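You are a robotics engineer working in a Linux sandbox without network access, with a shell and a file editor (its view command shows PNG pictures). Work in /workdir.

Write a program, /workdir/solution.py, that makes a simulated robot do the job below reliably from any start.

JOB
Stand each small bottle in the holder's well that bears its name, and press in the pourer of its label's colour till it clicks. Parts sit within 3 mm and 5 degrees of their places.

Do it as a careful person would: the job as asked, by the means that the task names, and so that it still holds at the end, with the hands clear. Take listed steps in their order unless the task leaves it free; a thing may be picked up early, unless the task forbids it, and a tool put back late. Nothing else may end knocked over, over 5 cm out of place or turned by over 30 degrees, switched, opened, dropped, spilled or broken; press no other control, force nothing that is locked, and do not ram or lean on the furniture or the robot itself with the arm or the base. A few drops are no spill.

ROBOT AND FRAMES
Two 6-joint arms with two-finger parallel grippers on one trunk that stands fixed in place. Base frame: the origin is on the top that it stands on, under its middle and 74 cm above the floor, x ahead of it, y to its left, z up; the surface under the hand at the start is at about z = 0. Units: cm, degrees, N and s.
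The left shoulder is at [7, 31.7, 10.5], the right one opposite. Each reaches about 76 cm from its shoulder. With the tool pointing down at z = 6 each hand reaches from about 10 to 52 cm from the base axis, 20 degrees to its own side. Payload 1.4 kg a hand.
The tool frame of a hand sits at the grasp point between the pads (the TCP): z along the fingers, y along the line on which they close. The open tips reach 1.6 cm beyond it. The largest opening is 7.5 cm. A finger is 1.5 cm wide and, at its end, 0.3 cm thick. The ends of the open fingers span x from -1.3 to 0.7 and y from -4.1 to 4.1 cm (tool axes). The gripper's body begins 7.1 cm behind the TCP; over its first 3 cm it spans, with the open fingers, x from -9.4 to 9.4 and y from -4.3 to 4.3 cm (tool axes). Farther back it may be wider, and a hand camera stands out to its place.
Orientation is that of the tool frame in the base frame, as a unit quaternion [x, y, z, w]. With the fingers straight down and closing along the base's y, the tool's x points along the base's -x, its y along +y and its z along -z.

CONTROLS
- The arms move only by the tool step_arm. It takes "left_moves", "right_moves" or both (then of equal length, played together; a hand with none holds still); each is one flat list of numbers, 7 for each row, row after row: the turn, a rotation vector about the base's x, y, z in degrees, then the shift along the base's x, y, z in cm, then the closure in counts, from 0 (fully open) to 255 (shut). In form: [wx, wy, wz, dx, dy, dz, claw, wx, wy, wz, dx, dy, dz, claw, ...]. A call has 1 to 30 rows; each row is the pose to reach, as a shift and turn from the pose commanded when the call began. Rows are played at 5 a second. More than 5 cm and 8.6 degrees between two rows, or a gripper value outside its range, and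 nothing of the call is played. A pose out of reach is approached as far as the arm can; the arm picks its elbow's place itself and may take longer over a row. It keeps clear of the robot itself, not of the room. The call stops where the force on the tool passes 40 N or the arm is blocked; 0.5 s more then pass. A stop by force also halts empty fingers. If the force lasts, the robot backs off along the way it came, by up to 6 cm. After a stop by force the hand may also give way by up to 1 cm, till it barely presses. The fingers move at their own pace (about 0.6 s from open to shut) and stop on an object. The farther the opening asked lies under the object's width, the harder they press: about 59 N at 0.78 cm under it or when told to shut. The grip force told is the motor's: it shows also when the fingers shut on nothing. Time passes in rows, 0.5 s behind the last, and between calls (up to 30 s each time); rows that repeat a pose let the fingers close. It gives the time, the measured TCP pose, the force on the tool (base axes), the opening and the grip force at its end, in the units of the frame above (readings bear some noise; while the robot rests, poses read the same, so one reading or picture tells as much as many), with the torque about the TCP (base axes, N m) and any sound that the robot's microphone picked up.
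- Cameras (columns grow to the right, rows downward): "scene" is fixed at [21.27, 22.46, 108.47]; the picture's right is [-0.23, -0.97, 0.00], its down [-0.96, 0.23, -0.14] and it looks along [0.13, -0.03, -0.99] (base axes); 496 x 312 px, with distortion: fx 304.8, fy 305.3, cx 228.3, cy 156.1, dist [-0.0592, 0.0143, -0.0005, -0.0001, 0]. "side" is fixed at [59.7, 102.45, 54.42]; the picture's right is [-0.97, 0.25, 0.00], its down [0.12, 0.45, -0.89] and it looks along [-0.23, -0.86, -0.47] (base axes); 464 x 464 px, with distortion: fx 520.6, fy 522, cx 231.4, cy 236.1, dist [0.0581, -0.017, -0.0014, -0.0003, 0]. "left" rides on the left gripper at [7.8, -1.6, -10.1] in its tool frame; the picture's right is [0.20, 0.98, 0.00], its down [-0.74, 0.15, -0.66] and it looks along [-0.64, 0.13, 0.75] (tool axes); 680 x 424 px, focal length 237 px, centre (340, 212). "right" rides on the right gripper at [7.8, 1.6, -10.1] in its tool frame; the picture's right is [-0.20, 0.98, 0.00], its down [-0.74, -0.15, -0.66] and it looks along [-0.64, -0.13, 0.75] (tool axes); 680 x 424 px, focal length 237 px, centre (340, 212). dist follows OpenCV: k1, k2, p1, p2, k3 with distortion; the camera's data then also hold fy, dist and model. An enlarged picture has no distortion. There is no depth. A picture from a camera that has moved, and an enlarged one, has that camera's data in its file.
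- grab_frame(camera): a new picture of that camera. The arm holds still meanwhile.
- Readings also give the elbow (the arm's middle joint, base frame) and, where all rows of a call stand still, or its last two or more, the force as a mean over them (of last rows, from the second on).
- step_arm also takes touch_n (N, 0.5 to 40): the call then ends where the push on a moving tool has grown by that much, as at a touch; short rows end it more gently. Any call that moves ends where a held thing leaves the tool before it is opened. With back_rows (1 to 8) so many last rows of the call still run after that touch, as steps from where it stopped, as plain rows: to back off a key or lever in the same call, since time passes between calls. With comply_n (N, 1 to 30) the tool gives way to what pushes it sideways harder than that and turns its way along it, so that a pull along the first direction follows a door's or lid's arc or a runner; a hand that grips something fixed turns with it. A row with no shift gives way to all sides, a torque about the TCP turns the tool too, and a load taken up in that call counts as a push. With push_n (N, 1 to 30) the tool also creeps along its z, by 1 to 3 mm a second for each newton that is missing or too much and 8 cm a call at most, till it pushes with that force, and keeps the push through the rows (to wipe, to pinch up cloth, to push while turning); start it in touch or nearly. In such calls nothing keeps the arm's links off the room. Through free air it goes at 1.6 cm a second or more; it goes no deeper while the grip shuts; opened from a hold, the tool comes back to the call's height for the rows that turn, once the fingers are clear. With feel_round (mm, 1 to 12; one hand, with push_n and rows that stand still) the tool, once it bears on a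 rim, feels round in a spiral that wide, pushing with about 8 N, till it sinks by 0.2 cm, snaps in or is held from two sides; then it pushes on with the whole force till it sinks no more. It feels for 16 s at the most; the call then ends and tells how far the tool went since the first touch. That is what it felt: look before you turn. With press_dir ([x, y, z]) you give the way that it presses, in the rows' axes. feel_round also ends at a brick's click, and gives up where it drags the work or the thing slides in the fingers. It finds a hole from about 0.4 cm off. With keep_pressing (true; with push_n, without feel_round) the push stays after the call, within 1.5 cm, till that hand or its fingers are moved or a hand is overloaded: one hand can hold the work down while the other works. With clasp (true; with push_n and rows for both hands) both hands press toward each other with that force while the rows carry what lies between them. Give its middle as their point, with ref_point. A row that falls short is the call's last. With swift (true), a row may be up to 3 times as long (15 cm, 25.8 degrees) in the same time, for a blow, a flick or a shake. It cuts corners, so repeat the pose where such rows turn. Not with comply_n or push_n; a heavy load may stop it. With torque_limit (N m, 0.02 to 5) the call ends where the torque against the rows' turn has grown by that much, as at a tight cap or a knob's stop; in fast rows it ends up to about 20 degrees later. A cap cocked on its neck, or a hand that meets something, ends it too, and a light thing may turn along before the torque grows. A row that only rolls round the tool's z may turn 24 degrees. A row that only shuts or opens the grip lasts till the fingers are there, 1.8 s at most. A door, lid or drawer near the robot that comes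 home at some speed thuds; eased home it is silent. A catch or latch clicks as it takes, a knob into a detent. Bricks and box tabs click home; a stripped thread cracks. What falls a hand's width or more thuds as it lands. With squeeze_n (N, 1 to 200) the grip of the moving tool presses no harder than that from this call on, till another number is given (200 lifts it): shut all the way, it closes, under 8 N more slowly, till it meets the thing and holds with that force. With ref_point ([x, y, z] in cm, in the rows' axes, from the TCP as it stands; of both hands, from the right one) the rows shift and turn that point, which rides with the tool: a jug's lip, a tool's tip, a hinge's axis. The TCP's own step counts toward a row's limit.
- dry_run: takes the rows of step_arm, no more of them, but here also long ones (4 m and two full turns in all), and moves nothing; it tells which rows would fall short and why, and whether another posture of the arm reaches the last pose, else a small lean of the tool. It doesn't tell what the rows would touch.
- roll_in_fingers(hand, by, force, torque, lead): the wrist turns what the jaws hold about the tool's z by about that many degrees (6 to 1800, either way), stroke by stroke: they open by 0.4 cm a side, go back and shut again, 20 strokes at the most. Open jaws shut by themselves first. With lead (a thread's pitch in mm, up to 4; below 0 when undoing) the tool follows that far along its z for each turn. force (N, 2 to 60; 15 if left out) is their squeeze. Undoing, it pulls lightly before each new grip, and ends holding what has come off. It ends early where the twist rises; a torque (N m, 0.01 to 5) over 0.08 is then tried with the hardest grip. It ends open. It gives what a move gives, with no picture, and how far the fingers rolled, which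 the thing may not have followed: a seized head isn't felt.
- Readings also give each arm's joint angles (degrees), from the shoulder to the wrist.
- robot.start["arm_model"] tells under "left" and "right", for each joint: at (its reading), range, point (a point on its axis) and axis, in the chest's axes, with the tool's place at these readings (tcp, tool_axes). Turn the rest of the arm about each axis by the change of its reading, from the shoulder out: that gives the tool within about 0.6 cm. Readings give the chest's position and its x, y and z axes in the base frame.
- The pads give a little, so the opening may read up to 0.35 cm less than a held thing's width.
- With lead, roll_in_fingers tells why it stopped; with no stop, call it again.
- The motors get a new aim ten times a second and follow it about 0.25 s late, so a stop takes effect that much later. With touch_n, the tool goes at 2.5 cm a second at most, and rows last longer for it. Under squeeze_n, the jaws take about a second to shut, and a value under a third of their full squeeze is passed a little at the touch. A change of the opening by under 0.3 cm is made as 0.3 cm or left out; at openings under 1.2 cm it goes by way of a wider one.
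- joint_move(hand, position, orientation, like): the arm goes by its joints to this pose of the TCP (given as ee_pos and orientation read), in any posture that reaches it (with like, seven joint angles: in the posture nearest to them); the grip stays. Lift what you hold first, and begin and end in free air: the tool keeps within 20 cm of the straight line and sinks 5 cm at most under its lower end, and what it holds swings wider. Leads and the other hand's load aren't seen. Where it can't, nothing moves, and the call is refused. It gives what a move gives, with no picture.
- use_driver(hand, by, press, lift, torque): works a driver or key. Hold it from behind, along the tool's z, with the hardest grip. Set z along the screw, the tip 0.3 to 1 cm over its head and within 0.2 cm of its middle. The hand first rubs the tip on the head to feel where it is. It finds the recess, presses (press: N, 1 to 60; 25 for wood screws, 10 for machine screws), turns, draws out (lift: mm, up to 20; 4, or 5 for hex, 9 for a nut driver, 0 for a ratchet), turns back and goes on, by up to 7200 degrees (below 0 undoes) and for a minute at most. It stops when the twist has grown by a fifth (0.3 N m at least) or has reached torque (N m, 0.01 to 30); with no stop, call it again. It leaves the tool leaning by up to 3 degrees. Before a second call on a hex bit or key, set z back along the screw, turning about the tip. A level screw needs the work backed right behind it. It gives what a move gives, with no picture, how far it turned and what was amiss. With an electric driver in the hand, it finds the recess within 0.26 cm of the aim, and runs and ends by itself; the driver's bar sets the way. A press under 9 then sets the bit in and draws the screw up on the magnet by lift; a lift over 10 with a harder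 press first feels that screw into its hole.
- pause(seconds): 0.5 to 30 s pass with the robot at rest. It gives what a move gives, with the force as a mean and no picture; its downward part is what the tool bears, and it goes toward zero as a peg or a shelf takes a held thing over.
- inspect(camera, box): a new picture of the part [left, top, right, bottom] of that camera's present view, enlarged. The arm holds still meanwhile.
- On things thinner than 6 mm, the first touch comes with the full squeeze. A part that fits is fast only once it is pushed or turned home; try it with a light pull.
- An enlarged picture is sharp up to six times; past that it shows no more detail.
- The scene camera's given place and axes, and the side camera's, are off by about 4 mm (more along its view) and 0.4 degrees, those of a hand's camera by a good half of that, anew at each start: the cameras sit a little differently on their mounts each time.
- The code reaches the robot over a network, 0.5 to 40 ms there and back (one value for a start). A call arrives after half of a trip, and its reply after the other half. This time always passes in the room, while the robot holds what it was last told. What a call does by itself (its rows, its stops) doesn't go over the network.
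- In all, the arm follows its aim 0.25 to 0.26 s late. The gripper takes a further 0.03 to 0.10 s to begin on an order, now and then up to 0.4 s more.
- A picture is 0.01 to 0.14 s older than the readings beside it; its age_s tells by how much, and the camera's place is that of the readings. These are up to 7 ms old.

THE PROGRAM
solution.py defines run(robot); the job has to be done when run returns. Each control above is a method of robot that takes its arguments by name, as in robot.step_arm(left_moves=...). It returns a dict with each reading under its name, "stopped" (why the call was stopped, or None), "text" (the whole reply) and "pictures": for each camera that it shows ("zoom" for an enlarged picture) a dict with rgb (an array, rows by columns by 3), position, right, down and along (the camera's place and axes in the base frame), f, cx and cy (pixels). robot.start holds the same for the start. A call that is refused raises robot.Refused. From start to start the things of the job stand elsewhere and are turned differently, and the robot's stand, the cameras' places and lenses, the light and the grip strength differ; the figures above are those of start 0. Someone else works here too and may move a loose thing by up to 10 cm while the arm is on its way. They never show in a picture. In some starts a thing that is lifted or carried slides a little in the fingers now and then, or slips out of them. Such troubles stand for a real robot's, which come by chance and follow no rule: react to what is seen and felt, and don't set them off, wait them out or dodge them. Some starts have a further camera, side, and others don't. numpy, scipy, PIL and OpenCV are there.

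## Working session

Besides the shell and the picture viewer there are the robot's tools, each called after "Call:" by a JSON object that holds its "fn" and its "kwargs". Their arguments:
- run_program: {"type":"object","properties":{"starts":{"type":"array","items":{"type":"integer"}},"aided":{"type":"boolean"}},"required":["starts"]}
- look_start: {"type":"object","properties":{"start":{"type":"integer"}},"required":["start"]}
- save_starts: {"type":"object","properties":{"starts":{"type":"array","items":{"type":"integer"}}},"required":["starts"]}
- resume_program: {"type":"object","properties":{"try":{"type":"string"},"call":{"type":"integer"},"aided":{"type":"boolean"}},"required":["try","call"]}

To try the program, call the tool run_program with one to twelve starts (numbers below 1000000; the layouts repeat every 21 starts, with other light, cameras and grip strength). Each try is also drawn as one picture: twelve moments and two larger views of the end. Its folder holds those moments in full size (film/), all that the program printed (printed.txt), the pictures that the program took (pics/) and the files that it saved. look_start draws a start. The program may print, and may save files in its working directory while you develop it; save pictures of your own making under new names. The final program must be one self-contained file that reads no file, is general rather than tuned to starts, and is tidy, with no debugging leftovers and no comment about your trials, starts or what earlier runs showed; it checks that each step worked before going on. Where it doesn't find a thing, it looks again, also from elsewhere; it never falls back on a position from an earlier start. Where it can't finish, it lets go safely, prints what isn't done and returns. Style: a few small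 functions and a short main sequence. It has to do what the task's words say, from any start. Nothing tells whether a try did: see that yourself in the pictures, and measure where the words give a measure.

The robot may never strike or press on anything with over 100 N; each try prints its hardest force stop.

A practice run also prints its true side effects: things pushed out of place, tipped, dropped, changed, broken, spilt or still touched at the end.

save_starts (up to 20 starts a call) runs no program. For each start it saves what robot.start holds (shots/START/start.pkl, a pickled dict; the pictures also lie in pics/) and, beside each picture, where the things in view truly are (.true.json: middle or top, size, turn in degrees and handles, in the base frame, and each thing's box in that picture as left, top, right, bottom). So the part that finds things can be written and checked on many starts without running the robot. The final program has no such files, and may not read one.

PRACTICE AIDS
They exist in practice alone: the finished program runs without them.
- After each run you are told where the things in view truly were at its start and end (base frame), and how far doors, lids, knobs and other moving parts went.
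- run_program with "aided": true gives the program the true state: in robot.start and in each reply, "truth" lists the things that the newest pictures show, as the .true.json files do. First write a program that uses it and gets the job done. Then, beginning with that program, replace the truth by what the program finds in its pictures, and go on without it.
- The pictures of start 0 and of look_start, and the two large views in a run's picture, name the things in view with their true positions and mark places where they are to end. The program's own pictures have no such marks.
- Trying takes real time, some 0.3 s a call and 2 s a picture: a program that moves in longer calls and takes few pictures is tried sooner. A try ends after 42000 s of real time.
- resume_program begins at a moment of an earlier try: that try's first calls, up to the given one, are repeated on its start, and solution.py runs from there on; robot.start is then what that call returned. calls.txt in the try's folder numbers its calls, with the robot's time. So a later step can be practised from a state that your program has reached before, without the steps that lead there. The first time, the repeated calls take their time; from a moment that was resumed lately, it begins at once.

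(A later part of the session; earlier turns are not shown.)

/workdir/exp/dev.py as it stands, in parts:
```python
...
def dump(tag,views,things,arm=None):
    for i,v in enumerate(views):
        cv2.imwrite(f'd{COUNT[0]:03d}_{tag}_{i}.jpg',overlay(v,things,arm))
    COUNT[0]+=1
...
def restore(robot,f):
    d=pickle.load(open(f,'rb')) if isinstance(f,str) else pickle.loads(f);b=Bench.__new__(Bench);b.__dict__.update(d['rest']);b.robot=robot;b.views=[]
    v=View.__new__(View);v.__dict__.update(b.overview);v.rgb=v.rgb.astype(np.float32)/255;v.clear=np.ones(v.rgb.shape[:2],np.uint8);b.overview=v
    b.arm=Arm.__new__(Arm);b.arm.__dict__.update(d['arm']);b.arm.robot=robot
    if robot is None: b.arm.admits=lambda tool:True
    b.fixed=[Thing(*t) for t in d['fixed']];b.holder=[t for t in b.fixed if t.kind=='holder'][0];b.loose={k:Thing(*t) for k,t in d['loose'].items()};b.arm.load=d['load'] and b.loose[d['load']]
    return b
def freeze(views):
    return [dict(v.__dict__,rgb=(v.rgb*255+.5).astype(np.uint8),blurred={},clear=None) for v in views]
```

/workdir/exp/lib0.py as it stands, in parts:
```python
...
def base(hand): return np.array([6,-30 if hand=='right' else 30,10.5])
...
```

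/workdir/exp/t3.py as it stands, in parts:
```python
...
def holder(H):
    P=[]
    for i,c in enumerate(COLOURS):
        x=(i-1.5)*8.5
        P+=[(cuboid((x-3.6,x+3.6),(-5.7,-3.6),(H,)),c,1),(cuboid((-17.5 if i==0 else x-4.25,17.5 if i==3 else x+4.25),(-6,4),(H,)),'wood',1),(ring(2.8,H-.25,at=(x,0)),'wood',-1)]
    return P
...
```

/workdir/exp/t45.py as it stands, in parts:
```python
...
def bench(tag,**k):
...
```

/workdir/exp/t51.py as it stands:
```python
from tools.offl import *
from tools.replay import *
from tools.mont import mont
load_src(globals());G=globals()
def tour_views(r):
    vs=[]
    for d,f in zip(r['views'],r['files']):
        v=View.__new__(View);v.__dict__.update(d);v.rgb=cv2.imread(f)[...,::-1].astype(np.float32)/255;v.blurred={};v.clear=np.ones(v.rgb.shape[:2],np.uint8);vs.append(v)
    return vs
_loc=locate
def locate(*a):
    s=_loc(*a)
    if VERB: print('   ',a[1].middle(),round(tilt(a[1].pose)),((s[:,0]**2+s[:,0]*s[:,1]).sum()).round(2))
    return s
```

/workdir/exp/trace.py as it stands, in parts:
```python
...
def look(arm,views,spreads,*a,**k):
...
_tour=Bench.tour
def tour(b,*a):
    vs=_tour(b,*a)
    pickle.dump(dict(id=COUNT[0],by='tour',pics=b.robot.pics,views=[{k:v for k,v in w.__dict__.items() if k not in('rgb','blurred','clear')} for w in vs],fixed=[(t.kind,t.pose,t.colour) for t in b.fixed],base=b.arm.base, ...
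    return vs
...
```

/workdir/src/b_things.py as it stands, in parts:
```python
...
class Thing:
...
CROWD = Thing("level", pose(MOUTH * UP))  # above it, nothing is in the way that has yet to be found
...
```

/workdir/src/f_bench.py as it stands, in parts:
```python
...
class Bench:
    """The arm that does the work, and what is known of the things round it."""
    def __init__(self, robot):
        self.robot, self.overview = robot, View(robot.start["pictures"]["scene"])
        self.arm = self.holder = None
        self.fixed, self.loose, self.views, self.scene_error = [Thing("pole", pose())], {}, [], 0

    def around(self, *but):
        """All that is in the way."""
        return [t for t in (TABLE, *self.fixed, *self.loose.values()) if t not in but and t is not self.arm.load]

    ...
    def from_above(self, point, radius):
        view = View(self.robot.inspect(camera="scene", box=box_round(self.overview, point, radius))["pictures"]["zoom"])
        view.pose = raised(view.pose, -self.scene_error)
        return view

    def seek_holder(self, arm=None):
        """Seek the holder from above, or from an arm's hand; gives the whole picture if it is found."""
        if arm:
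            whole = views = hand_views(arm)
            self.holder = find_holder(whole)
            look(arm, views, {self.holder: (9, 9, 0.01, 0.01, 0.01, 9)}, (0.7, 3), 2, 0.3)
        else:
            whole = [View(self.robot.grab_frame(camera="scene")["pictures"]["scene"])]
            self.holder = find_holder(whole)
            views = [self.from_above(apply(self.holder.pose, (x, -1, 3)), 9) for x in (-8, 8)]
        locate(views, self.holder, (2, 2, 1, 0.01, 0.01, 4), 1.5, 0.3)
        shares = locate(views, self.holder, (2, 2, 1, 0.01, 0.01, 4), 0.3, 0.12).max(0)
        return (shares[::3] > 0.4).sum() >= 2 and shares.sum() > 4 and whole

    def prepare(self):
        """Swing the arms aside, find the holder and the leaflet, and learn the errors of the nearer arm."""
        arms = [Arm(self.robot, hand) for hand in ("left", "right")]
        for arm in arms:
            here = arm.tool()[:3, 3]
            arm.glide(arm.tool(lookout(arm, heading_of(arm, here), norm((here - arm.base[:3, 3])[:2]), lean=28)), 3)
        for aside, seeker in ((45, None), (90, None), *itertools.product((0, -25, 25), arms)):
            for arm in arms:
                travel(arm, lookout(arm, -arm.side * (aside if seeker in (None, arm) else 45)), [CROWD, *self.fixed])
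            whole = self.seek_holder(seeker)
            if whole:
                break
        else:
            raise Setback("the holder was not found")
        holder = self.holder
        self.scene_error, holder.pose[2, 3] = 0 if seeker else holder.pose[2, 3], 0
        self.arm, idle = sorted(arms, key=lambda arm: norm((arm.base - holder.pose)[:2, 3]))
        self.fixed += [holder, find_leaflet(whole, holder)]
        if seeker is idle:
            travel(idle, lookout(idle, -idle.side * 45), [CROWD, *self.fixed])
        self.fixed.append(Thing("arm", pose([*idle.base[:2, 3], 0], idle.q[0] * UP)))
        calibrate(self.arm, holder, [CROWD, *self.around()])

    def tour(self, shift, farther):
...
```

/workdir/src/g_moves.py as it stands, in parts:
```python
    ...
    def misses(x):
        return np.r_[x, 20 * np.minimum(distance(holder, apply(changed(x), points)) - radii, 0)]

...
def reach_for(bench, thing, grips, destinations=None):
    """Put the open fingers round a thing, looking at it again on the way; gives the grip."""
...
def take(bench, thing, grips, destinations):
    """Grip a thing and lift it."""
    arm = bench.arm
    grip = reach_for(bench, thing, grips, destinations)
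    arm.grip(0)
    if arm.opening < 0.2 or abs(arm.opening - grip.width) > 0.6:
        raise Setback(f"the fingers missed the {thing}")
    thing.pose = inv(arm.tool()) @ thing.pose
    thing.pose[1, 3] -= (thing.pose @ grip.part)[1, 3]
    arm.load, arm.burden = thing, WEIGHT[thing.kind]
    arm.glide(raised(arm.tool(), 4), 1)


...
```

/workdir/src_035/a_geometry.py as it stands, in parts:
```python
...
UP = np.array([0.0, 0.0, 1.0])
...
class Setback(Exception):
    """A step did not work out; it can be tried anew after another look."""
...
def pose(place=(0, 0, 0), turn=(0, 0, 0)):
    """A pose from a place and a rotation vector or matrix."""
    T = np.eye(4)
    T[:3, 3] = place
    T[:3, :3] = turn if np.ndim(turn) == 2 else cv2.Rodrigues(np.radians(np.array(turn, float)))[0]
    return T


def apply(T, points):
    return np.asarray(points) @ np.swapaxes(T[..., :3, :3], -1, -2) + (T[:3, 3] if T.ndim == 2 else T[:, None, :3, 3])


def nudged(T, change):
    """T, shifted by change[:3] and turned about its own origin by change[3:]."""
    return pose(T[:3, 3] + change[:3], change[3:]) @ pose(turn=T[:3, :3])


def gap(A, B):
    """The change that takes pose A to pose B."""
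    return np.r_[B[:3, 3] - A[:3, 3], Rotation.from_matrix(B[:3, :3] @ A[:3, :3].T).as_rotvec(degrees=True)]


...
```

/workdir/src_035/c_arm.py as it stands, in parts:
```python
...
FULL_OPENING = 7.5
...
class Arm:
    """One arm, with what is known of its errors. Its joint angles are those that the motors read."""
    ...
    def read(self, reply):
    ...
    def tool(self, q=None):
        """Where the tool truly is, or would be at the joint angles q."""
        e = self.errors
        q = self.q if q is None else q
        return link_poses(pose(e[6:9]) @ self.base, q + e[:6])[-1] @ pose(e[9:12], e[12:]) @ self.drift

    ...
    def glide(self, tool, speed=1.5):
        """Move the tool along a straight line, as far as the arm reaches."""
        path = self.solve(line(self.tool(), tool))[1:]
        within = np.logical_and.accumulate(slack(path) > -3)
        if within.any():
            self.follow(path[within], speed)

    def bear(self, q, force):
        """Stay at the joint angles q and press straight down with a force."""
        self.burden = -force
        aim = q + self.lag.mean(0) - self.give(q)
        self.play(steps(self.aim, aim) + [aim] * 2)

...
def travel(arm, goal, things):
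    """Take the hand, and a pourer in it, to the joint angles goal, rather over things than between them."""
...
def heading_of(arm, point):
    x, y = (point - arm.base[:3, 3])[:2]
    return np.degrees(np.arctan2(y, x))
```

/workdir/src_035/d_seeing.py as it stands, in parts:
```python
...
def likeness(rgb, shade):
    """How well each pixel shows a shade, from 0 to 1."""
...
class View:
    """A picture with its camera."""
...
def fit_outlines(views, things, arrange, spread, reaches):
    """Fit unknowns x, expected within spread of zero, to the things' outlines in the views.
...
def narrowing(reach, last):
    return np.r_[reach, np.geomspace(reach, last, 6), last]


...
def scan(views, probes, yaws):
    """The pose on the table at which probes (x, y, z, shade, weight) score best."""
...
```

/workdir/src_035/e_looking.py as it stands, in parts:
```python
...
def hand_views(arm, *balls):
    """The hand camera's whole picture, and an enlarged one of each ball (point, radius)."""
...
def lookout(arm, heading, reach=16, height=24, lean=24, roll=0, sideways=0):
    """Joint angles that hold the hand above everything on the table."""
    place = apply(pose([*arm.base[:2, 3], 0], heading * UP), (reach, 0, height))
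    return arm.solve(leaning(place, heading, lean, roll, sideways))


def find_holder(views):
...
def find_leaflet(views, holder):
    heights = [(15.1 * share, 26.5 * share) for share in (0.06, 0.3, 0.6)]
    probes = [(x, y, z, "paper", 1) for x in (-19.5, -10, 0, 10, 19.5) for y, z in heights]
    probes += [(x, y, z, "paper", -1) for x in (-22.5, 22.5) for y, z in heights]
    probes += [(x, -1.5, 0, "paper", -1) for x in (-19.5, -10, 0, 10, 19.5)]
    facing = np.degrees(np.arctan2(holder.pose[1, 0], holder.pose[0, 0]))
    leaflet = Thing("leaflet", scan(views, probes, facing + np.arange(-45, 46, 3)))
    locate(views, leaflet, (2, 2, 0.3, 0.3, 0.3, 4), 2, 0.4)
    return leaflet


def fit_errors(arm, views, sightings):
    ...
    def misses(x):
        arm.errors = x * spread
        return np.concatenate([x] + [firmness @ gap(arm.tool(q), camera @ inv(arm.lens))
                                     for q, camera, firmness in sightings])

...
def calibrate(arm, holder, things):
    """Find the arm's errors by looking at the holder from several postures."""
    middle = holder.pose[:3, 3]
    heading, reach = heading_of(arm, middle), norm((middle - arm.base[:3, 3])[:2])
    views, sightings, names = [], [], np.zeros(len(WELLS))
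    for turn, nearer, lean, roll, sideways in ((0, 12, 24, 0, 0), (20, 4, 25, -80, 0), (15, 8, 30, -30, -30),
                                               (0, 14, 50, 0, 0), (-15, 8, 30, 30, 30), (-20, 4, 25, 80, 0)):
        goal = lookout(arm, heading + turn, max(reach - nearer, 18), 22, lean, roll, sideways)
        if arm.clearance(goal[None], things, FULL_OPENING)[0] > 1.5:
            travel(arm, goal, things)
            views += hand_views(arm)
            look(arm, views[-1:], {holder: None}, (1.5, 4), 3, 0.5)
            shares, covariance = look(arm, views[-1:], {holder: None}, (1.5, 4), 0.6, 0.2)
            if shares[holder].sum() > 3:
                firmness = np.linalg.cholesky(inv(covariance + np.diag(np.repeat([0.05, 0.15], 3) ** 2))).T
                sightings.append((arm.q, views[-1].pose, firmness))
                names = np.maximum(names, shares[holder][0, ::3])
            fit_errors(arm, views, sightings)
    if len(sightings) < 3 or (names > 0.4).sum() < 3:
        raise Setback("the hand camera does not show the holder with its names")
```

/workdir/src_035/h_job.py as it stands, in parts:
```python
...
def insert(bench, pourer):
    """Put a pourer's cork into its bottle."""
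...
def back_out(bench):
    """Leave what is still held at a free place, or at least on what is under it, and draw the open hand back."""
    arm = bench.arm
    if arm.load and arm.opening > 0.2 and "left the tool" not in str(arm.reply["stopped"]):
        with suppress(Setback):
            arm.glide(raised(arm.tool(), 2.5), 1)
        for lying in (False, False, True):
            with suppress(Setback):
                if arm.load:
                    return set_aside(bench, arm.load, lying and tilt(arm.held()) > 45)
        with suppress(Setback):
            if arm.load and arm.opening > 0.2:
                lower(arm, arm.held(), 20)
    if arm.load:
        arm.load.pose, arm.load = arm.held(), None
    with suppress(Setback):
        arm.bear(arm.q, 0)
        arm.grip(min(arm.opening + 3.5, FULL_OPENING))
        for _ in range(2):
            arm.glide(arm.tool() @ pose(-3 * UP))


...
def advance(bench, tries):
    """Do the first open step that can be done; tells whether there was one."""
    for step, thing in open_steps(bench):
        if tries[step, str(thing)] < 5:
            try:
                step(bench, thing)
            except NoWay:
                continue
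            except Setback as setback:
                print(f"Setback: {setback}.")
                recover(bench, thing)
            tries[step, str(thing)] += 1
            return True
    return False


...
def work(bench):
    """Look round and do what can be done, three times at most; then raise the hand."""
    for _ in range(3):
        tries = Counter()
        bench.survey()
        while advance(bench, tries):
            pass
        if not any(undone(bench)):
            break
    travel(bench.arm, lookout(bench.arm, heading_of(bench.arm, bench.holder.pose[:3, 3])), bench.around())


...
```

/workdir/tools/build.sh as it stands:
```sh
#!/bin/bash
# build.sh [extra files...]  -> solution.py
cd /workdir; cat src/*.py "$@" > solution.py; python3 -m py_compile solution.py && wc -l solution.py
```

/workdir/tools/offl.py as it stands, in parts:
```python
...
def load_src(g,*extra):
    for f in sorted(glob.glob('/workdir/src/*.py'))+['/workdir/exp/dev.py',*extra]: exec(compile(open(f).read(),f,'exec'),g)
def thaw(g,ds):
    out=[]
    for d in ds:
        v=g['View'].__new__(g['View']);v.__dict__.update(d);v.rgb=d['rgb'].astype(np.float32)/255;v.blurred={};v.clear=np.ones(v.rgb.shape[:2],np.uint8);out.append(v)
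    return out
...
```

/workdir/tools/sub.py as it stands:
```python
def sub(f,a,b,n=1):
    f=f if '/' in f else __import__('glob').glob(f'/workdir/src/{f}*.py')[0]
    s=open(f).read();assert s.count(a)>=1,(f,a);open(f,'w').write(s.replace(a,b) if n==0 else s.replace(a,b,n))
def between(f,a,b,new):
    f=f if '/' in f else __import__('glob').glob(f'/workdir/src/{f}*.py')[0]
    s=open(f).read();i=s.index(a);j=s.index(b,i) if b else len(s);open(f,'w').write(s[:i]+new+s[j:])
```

```bash
cd /workdir; cat > exp/t66.py <<'E'
exec(open('exp/t51.py').read().split('_loc=locate')[0])
import glob
for run in ('037_start105','035_start84','037_start98','036_start98','037_start96','036_start96'):
    b=restore(None,sorted(glob.glob(f'runs/{run}/state*.pkl'))[0])
    for t in b.fixed[1:3]: print(run,t.kind,apply(t.pose,(0,7.5*(t.kind=='leaflet'),0)),np.degrees(np.arctan2(t.pose[1,0],t.pose[0,0])).round(1),end=' ')
    print(b.arm.errors[:9])
E
python3 - < exp/t66.py; for d in runs/03[356]_*; do [ -f $d/log.txt ] && awk '/>> calibrate/{c=1} /<< calibrate/{exit} c&&/look/{n++; if(n%2==0) printf "%s\n",$NF}' $d/log.txt | sort -nr | tr '\n' ' ' && echo; done | sort -k3,3n | head -8; for d in runs/03[356]_*; do [ -f $d/log.txt ] && awk '/>> calibrate/{c=1} /<< calibrate/{exit} c&&/look/{n++; if(n%2==0) printf "%s\n",$NF}' $d/log.txt; done | sort -n | head -12 | tr '\n' ' '
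```

```text
037_start105 holder [32.8 23.7  0. ] -135.4 037_start105 leaflet [57.77 -3.02  1.06] -88.0 [-0.32  0.13 -0.66  1.81  0.31 -0.6   0.22  0.   -0.43]
035_start84 holder [32.96 23.5   0.  ] -134.9 035_start84 leaflet [54.5   7.27  0.45] -137.2 [ 0.2   0.34 -0.65  1.62  0.28 -0.5   0.2  -0.41 -0.41]
037_start98 holder [ 39.35 -15.88   0.  ] -41.7 037_start98 leaflet [64.03 13.96  1.18] -50.1 [ 2.68 -0.29  0.43  1.74  0.87 -2.85  0.85 -1.24 -0.19]
036_start98 holder [ 39.9  -17.34   0.  ] -44.9 036_start98 leaflet [51.82  4.93  0.35] -50.5 [-0.28 -0.32  0.34  1.87  0.78 -2.97  0.69 -0.94 -0.26]
037_start96 holder [32.92 -9.81  0.  ] -44.6 037_start96 leaflet [77.11 19.77  1.06] -90.3 [-0.23  0.5  -0.53  1.68  0.59  0.13  0.34 -0.44 -0.33]
036_start96 holder [32.85 -9.78  0.  ] -44.6 036_start96 leaflet [76.79 19.72  1.06] -90.4 [-0.31  0.52 -0.58  1.74  0.59  0.22  0.23 -0.38 -0.35]

8.9 7.4 7.0 6.9 6.5 1.8 
10.1 9.0 8.5 7.9 7.7 7.4 
10.1 9.4 8.6 8.6 8.0 7.5 
10.3 9.9 8.7 8.4 8.1 7.4 
9.9 9.1 8.7 8.0 8.0 7.7 
10.0 9.0 8.8 8.0 8.0 7.7 
10.0 9.0 8.9 8.4 8.0 7.6 
1.8 5.1 5.5 6.5 6.7 6.8 6.9 7.0 7.0 7.0 7.0 7.1 
```

```bash
cd /workdir; cat > exp/t67.py <<'E'
exec(open('exp/t51.py').read().split('_loc=locate')[0])
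import glob
for run in sorted(glob.glob('runs/03[356]_*')):
    fs=sorted(glob.glob(f'{run}/state*.pkl'))
    if not fs: continue
    b=restore(None,fs[0]);f=open(run+'/looks.pkl','rb');T=None
    while T is None:
        try: r=pickle.load(f)
        except EOFError: break
        T=next((t for t in r['truth'] or [] if t['name']=='leaflet'),None)
    if not T: continue
    L=b.fixed[2];e=apply(inv(L.pose),T['centre']);dy=(np.degrees(np.arctan2(L.pose[1,0],L.pose[0,0]))-T['yaw']+90)%180-90
    hy=np.degrees(np.arctan2(b.holder.pose[1,0],b.holder.pose[0,0]))
    print(run[5:],e.round(1),dy.round(1),'rel',apply(inv(b.holder.pose),T['centre'])[:2].round(0),round(T['yaw']-hy))
E
python3 - < exp/t67.py; ls runs/036_start96/pics | head -12
```

```text
033_start56 [ 1.1  9.2 13. ] 0.7 rel [-6. 26.] -7
033_start57 [ 0.3  9.4 12.9] -1.0 rel [-2. 26.] 2
033_start63 [ 0.2 10.1 12.7] 0.0 rel [-3. 29.] -3
033_start65 [ 1.2  9.2 13.1] -0.8 rel [-3. 28.] -3
033_start68 [-0.1 11.  13.1] -0.1 rel [ 7. 29.] 0
033_start69 [ 0.3  9.5 13. ] -0.3 rel [-7. 29.] -6
033_start71 [ 0.5  9.5 13.1] 0.6 rel [ 7. 29.] -11
033_start73 [ 0.9 11.1 13.1] 0.3 rel [ 2. 31.] -2
033_start77 [-0.7  8.6 12.9] 0.3 rel [-8. 25.] -6
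033_start78 [-0.3  9.2 12.6] -0.2 rel [-2. 26.] 2
033_start79 [-0.1 11.2 12.9] -0.2 rel [-5. 31.] 3
035_start56 [ 1.1  9.2 13. ] 0.7 rel [-6. 26.] -7
035_start66 [ 8.6  3.6 13.3] -32.6 rel [ 4. 31.] -9
035_start77 [-0.7  8.6 12.9] 0.3 rel [-8. 25.] -6
035_start80 [ 0.2  9.2 13.1] 0.0 rel [ 7. 30.] -4
035_start81 [-0.4  9.5 12.6] 0.1 rel [-1. 28.] 1
035_start82 [ 0.4 10.  12.8] -0.5 rel [-10.  30.] 8
035_start84 [-0.   9.6 12.9] 0.8 rel [-4. 29.] -3
035_start85 [-1.3 10.7 13.1] -0.2 rel [ 4. 30.] 2
035_start86 [-0.9 10.1 13.2] -0.5 rel [-6. 28.] -3
035_start87 [-0.3 10.  12.9] 0.2 rel [ 3. 31.] -8
035_start89 [-0.6  9.4 12.7] 0.4 rel [ 6. 27.] 0
035_start90 [-0.4 11.2 13.2] -0.4 rel [-7. 30.] -6
036_start100 [ 0.1  9.1 12.7] 0.5 rel [-5. 29.] 3
036_start79 [-0.1 11.2 12.9] -0.2 rel [-5. 31.] 3
036_start85 [-1.3 10.7 13.1] -0.2 rel [ 4. 30.] 2
036_start92 [-0.9  9.4 13.1] 0.5 rel [ 6. 29.] -11
036_start93 [ 0.8  7.7 13. ] -4.0 rel [13. 23.] 0
036_start94 [-1.  10.5 12.8] 1.0 rel [ 0. 31.] -2
036_start95 [ 0.   9.4 12.7] 0.1 rel [ 4. 29.] 6
036_start96 [ 13.4 -11.6  12.3] -36.4 rel [ 6. 29.] -9
036_start97 [ 0.7  9.8 12.9] 0.6 rel [ 6. 30.] -2
036_start98 [-0.5  9.9 13. ] 0.5 rel [-8. 27.] -6
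036_start99 [ 1.6 10.2 12.8] -1.2 rel [-0. 27.] 2
000_left.json
000_left.png
000_right.json
000_right.png
000_scene.json
000_scene.png
000_side.json
000_side.png
006_scene.json
006_scene.png
007_zoom.json
007_zoom.png
```

```bash
cd /workdir; cat > exp/t68.py <<'E'
exec(open('exp/t51.py').read().split('_loc=locate')[0])
import glob
def pic(f):
    d=json.load(open(f[:-3]+'json'));d['rgb']=cv2.imread(f)[...,::-1];return View(d)
def case(run):
    fs=sorted(glob.glob(f'{run}/state*.pkl'))
    if not fs: return
    b=restore(None,fs[0]);f=open(run+'/looks.pkl','rb');T=None
    while T is None:
        try: r=pickle.load(f)
        except EOFError: return
        T=next((t for t in r['truth'] or [] if t['name']=='leaflet'),None)
    ps=[p for p in sorted(glob.glob(run+'/pics/0??_*.png')) if '/000_' not in p]
    scene=pic([p for p in ps if 'scene' in p][0]);hv=[pic(p) for p in ps if p.endswith(b.arm.hand+'.png')][:6]
    out=[]
    for v in hv:
        for reach,last in((3,.5),(.6,.2)):
            P=v.pose;x,_,sh=fit_outlines([v],[b.holder],lambda x:([nudged(P,x)],[b.holder.pose]),[1.5]*3+[4]*3,narrowing(reach,last));v.pose=nudged(P,x)
        if sh[0].sum()>5: out.append(v)
    return dict(run=run,views=freeze([scene]+out),holder=b.holder.pose,T=T)
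cs=[c for c in map(case,sorted(glob.glob('runs/03[356]_*'))) if c]
pickle.dump(cs,open('exp/leaf.pkl','wb'));print([len(c['views']) for c in cs])
ims=[]
for c in cs:
    if c['run'][-6:] in('tart96','tart66') :
        for v in thaw(G,c['views'][:3]):
            ims.append(np.vstack([cv2.resize((x*255).astype(np.uint8),(340,212)) for x in (v.rgb[...,::-1],np.repeat(likeness(v.rgb,'paper')[...,None],3,2))]))
cv2.imwrite('v/m.jpg',np.vstack([np.hstack(ims[:3]),np.hstack(ims[-3:])]))
E
python3 - < exp/t68.py
```

```text
[7, 7, 7, 7, 6, 7, 7, 7, 7, 6, 6, 7, 7, 7, 7, 7, 6, 7, 7, 7, 6, 7, 7, 7, 6, 7, 7, 7, 7, 7, 7, 7, 6, 7]
```

View /workdir/v/m.jpg

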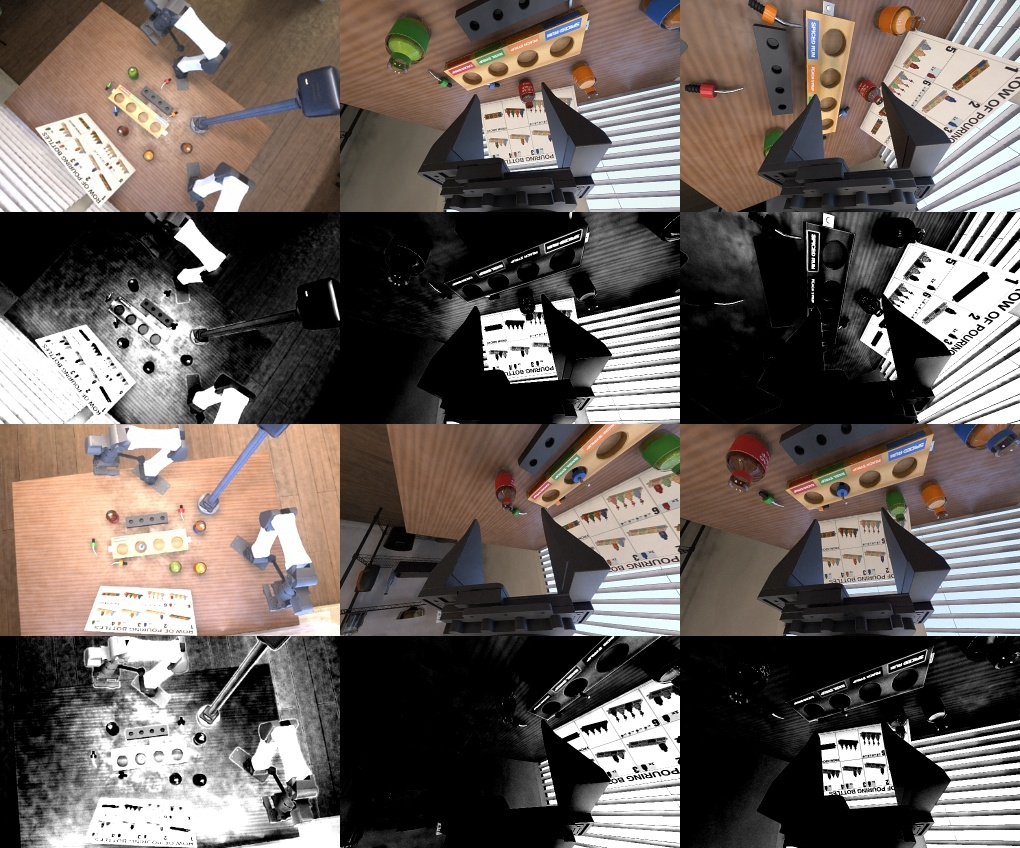

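```bash
cd /workdir; cat > exp/t69.py <<'E'
exec(open('exp/t51.py').read().split('_loc=locate')[0])
cs=pickle.load(open('exp/leaf.pkl','rb'))
def fl(views, holder, ws=1,wf=1,hs=(0.06, 0.3, 0.6),span=45):
    heights = [(15.1 * share, 26.5 * share) for share in hs]
    probes = [(x, y, z, "paper", 1) for x in (-19.5, -10, 0, 10, 19.5) for y, z in heights]
    probes += [(x, y, z, "paper", -ws) for x in (-22.5, 22.5) for y, z in heights]
    probes += [(x, -1.5, 0, "paper", -wf) for x in (-19.5, -10, 0, 10, 19.5)]
    facing = np.degrees(np.arctan2(holder.pose[1, 0], holder.pose[0, 0]))
    leaflet = Thing("leaflet", scan(views, probes, facing + np.arange(-span, span+1, 3)))
    locate(views, leaflet, (2, 2, 0.3, 0.3, 0.3, 4), 2, 0.4)
    return leaflet
for name,sel,kw in (('all',slice(None),{}),('all w',slice(None),dict(ws=1.5,wf=2)),('hand w',slice(1,None),dict(ws=1.5,wf=2)),('all w low',slice(None),dict(ws=2,wf=1.5,hs=(.05,.15,.3))),('scene w',slice(1),dict(ws=1.5,wf=2))):
    E=[]
    for c in cs:
        L=fl(thaw(G,c['views'][sel]),Thing('holder',c['holder']),**kw);T=c['T']
        e=apply(inv(L.pose),T['centre']);dy=(np.degrees(np.arctan2(L.pose[1,0],L.pose[0,0]))-T['yaw']+90)%180-90
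        E.append([*e,dy])
    E=np.array(E);bad=(np.abs(E-[0,9.7,13,0])>[2.5,2,1,2.5]).any(1)
    print(name,bad.sum(),E[~bad].mean(0),E[~bad].std(0),[(cs[i]['run'][-3:],E[i].round().tolist()) for i in np.flatnonzero(bad)][:6],flush=True)
E
python3 - < exp/t69.py
```

```text
all 0 [ 0.05  9.94 13.24  0.01] [0.72 0.67 0.03 0.41] []
all w 0 [ 0.05  9.94 13.24  0.01] [0.72 0.68 0.03 0.41] []
hand w 1 [ 0.06  9.98 13.23  0.01] [0.72 0.68 0.03 0.42] [('t78', [-3.0, 17.0, 14.0, -35.0])]
all w low 0 [ 0.05  9.94 13.24  0.01] [0.72 0.67 0.03 0.41] []
scene w 3 [-0.04  9.87 12.93  0.06] [0.72 0.76 0.17 0.53] [('t66', [-21.0, 94.0, 13.0, -7.0]), ('t93', [1.0, 8.0, 13.0, -4.0]), ('t96', [-5.0, 90.0, 13.0, -3.0])]
```

```bash
cd /workdir; python3 - <<'E'
import sys
sys.path.insert(0,'tools')
from sub import *
sub('e','''"paper", -1) for x in (-22.5, 22.5)''','''"paper", -1.5) for x in (-22.5, 22.5)''')
sub('e','''(x, -1.5, 0, "paper", -1)''','''(x, -1.5, 0, "paper", -2)''')
sub('e','''    """Find the arm's errors by looking at the holder from several postures."""''','''    """Find the arm's errors by looking at the holder from several postures; gives the views that showed it."""''')
sub('e','''            if shares[holder].sum() > 3:''','''            if shares[holder].sum() > 5:''')
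sub('e','''sightings.append((arm.q, views[-1].pose, firmness))''','''sightings.append((arm.q, views[-1], firmness))''')
sub('e','''gap(arm.tool(q), camera @ inv(arm.lens))
                                     for q, camera, firmness in sightings])''','''gap(arm.tool(q), view.pose @ inv(arm.lens))
                                     for q, view, firmness in sightings])''')
sub('e','''        raise Setback("the hand camera does not show the holder with its names")
''','''        raise Setback("the hand camera does not show the holder with its names")
    return [view for _, view, _ in sightings]
''')
between('f','    def seek_holder','    def tour(','''    def seek_holder(self, arm=None):
        """Seek the holder from above, or from an arm's hand; tells whether it was found."""
        if arm:
            views = hand_views(arm)
            self.holder = find_holder(views)
            look(arm, views, {self.holder: (9, 9, 0.01, 0.01, 0.01, 9)}, (0.7, 3), 2, 0.3)
        else:
            self.overview = View(self.robot.grab_frame(camera="scene")["pictures"]["scene"])
            self.holder = find_holder([self.overview])
            views = [self.from_above(apply(self.holder.pose, (x, -1, 3)), 9) for x in (-8, 8)]
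        locate(views, self.holder, (2, 2, 1, 0.01, 0.01, 4), 1.5, 0.3)
        shares = locate(views, self.holder, (2, 2, 1, 0.01, 0.01, 4), 0.3, 0.12).max(0)
        return (shares[::3] > 0.4).sum() >= 2 and shares.sum() > (6.5 if arm else 4)

    def prepare(self):
        """Swing the arms aside, find the holder, learn the errors of the nearer arm and find the leaflet."""
        arms = [Arm(self.robot, hand) for hand in ("left", "right")]
        for arm in arms:
            here = arm.tool()[:3, 3]
            arm.glide(arm.tool(lookout(arm, heading_of(arm, here), norm((here - arm.base[:3, 3])[:2]), lean=28)), 3)
        for aside, seeker in ((45, None), (90, None), *itertools.product((0, -25, 25, -50), arms)):
            for arm in arms:
                travel(arm, lookout(arm, -arm.side * (aside if seeker in (None, arm) else 45)), [CROWD, *self.fixed])
            if self.seek_holder(seeker):
                break
        else:
            raise Setback("the holder was not found")
        holder = self.holder
        self.scene_error, holder.pose[2, 3] = 0 if seeker else holder.pose[2, 3], 0
        self.arm, idle = sorted(arms, key=lambda arm: norm((arm.base - holder.pose)[:2, 3]))
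        if seeker is idle:
            travel(idle, lookout(idle, -idle.side * 45), [CROWD, *self.fixed])
        self.fixed += [holder, Thing("arm", pose([*idle.base[:2, 3], 0], idle.q[0] * UP))]
        views = calibrate(self.arm, holder, [CROWD, *self.around()])
        self.fixed.append(find_leaflet([self.overview, *views], holder))

''')
sub('f','''[Thing("pole", pose())], {}, [], 0
''','''[Thing("pole", pose())], {}, [], 0
        self.misses, self.patience = Counter(), 20  # grips that have missed, and the setbacks that may yet come
''')
sub('g','''    arm = bench.arm
    grip = reach_for(bench, thing, grips, destinations)
    arm.grip(0)
    if arm.opening < 0.2 or abs(arm.opening - grip.width) > 0.6:
''','''    arm = bench.arm
    grips = [grip._replace(cost=grip.cost + 1.5 * bench.misses[str(thing), grip.width]) for grip in grips]
    grip = reach_for(bench, thing, grips, destinations)
    arm.grip(0)
    if arm.opening < 0.2 or abs(arm.opening - grip.width) > 0.6:
        bench.misses[str(thing), grip.width] += 1
''')
sub('h','''    with suppress(Setback):
        arm.bear(arm.q, 0)
        arm.grip(min(arm.opening + 3.5, FULL_OPENING))
        for _ in range(2):
            arm.glide(arm.tool() @ pose(-3 * UP))
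''','''    with suppress(Setback):
        arm.bear(arm.q, 0)
    with suppress(Setback):
        arm.grip(min(arm.opening + 3.5, FULL_OPENING))
    for _ in range(2):
        with suppress(Setback):
            arm.glide(arm.tool() @ pose(-3 * UP))
''')
sub('h','''                print(f"Setback: {setback}.")
''','''                print(f"Setback: {setback}.")
                bench.patience -= 1
''')
sub('h','''        while advance(bench, tries):
            pass
        if not any(undone(bench)):''','''        while bench.patience and advance(bench, tries):
            pass
        if not (bench.patience and any(undone(bench))):''')
sub('exp/dev.py',"b.robot=robot;b.views=[]","b.robot=robot;b.views=[];b.__dict__.setdefault('misses',Counter());b.__dict__.setdefault('patience',20)")
E
cat > exp/force.py <<'E'
_sh=Bench.seek_holder
Bench.seek_holder=lambda b,arm=None: _sh(b,arm) if arm else None
_prep=Bench.prepare
def prep(b):
    _prep(b);print('holder',b.holder.pose[:3,3],np.degrees(np.arctan2(b.holder.pose[1,0],b.holder.pose[0,0])),'leaflet',apply(b.fixed[-1].pose,(0,9.9,13.2)),b.arm.errors[:9])
Bench.prepare=prep
def work(b): pass
undone=lambda b:[]
E
tools/build.sh exp/dev.py exp/force.py exp/trace.py
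```

```text
1617 solution.py
```

Call:
{"fn": "run_program", "kwargs": {"starts": [102,105,98], "aided": true}}

```text
start 102: the program ran to its end; ended at 38 s after 21 calls; force stops 0; side effects: none; picture: runs/039_start102/film.png
truly, at the start (base frame, cm): spiced rum bottle middle [72.9, 29.0, 5.9], turned -26.0 degrees; peach syrup bottle middle [45.9, 37.1, 5.9], turned -69.0 degrees; basil syrup bottle middle [24.4, -4.6, 5.9], turned -151.0 degrees; cacao syrup bottle middle [16.0, 2.0, 5.9], turned -17.0 degrees; blue pourer middle [48.1, 8.3, 1.5], turned -170.0 degrees; orange pourer middle [28.5, 37.0, 1.5], turned 160.0 degrees; green pourer middle [28.1, 15.6, 1.5], turned 109.0 degrees; red pourer middle [38.4, 0.7, 1.5], turned -177.0 degrees; pourer block middle [31.1, 25.5, 1.4], turned -135.0 degrees; leaflet middle [60.2, -2.4, 13.3], turned -134.0 degrees
truly, at the end (base frame, cm): spiced rum bottle middle [72.9, 29.0, 5.9], turned -26.0 degrees; peach syrup bottle middle [45.9, 37.1, 5.9], turned -69.0 degrees; basil syrup bottle middle [24.4, -4.6, 5.9], turned -151.0 degrees; cacao syrup bottle middle [16.0, 2.0, 5.9], turned -17.0 degrees; blue pourer middle [48.1, 8.3, 1.5], turned -170.0 degrees; orange pourer middle [28.5, 37.0, 1.5], turned 160.0 degrees; green pourer middle [28.1, 15.6, 1.5], turned 109.0 degrees; red pourer middle [38.4, 0.7, 1.5], turned -177.0 degrees; pourer block middle [31.1, 25.5, 1.4], turned -135.0 degrees; leaflet middle [60.2, -2.4, 13.3], turned -134.0 degrees
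holder [39.59 17.19  0.  ] -134.44930662822165 leaflet [60.09 -1.79 13.24] [ 1.51  0.02  0.01 -1.08 -1.38 -0.31 -1.14 -0.14 -0.15]

start 105: the program ran to its end; ended at 40 s after 21 calls; force stops 0; side effects: none; picture: runs/039_start105/film.png
truly, at the start (base frame, cm): spiced rum bottle middle [64.8, 38.5, 5.9], turned -44.0 degrees; peach syrup bottle middle [23.2, 47.2, 5.9], turned 101.0 degrees; basil syrup bottle middle [15.1, -2.6, 5.9], turned 103.0 degrees; cacao syrup bottle middle [36.1, 12.8, 5.9], turned -69.0 degrees; blue pourer middle [47.0, 20.4, 1.5], turned 143.0 degrees; orange pourer middle [57.6, 44.7, 1.5], turned 96.0 degrees; green pourer middle [53.9, 42.4, 1.4], turned -153.0 degrees; red pourer middle [44.9, 26.0, 1.5], turned -15.0 degrees; pourer block middle [24.0, 32.5, 1.4], turned -135.0 degrees; leaflet middle [56.0, 5.7, 13.3], turned -138.0 degrees
truly, at the end (base frame, cm): spiced rum bottle middle [64.8, 38.5, 5.9], turned -44.0 degrees; peach syrup bottle middle [23.2, 47.2, 5.9], turned 101.0 degrees; basil syrup bottle middle [15.1, -2.6, 5.9], turned 103.0 degrees; cacao syrup bottle middle [36.1, 12.8, 5.9], turned -69.0 degrees; blue pourer middle [47.0, 20.4, 1.5], turned 143.0 degrees; orange pourer middle [57.6, 44.7, 1.5], turned 96.0 degrees; green pourer middle [53.9, 42.4, 1.4], turned -153.0 degrees; red pourer middle [44.9, 26.0, 1.5], turned -15.0 degrees; pourer block middle [24.0, 32.5, 1.4], turned -135.0 degrees; leaflet middle [56.0, 5.7, 13.3], turned -138.0 degrees
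holder [32.81 23.72  0.  ] -135.1353888695758 leaflet [56.07  5.5  13.23] [ 0.01  0.16 -0.75  1.9   0.28 -0.61  0.22 -0.13 -0.46]

start 98: the program ran to its end; ended at 43 s after 24 calls; force stops 0; side effects: none; picture: runs/039_start98/film.png
truly, at the start (base frame, cm): spiced rum bottle middle [17.6, 4.6, 5.9], turned 28.0 degrees; peach syrup bottle middle [20.6, -8.7, 5.9], turned 40.0 degrees; basil syrup bottle middle [24.4, -38.6, 5.9], turned 151.0 degrees; cacao syrup bottle middle [60.3, -46.9, 5.9], turned -70.0 degrees; blue pourer middle [39.0, -1.7, 1.5], turned 41.0 degrees; orange pourer middle [36.6, -24.9, 1.5], turned -146.0 degrees; green pourer middle [60.7, -30.1, 1.5], turned 141.0 degrees; red pourer middle [48.2, -12.6, 1.5], turned 62.0 degrees; pourer block middle [31.1, -25.5, 1.4], turned -45.0 degrees; leaflet middle [53.4, 6.9, 13.3], turned -51.0 degrees
truly, at the end (base frame, cm): spiced rum bottle middle [17.6, 4.6, 5.9], turned 28.0 degrees; peach syrup bottle middle [20.6, -8.7, 5.9], turned 40.0 degrees; basil syrup bottle middle [24.4, -38.6, 5.9], turned 151.0 degrees; cacao syrup bottle middle [60.3, -46.9, 5.9], turned -70.0 degrees; blue pourer middle [39.0, -1.7, 1.5], turned 41.0 degrees; orange pourer middle [36.6, -24.9, 1.5], turned -146.0 degrees; green pourer middle [60.7, -30.1, 1.5], turned 141.0 degrees; red pourer middle [48.2, -12.6, 1.5], turned 62.0 degrees; pourer block middle [31.1, -25.5, 1.4], turned -45.0 degrees; leaflet middle [53.4, 6.9, 13.3], turned -51.0 degrees
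holder [ 39.34 -15.92   0.  ] -41.775669820852976 leaflet [51.57  8.37 13.28] [ 2.65 -0.14  0.05  2.04  0.87 -2.86  0.85 -1.26 -0.3 ]
```

```bash
cd /workdir; rm -rf runs/033_* runs/037_start102 runs/038_* runs/039_*; tools/build.sh exp/dev.py exp/trace.py
```

```text
1609 solution.py
```

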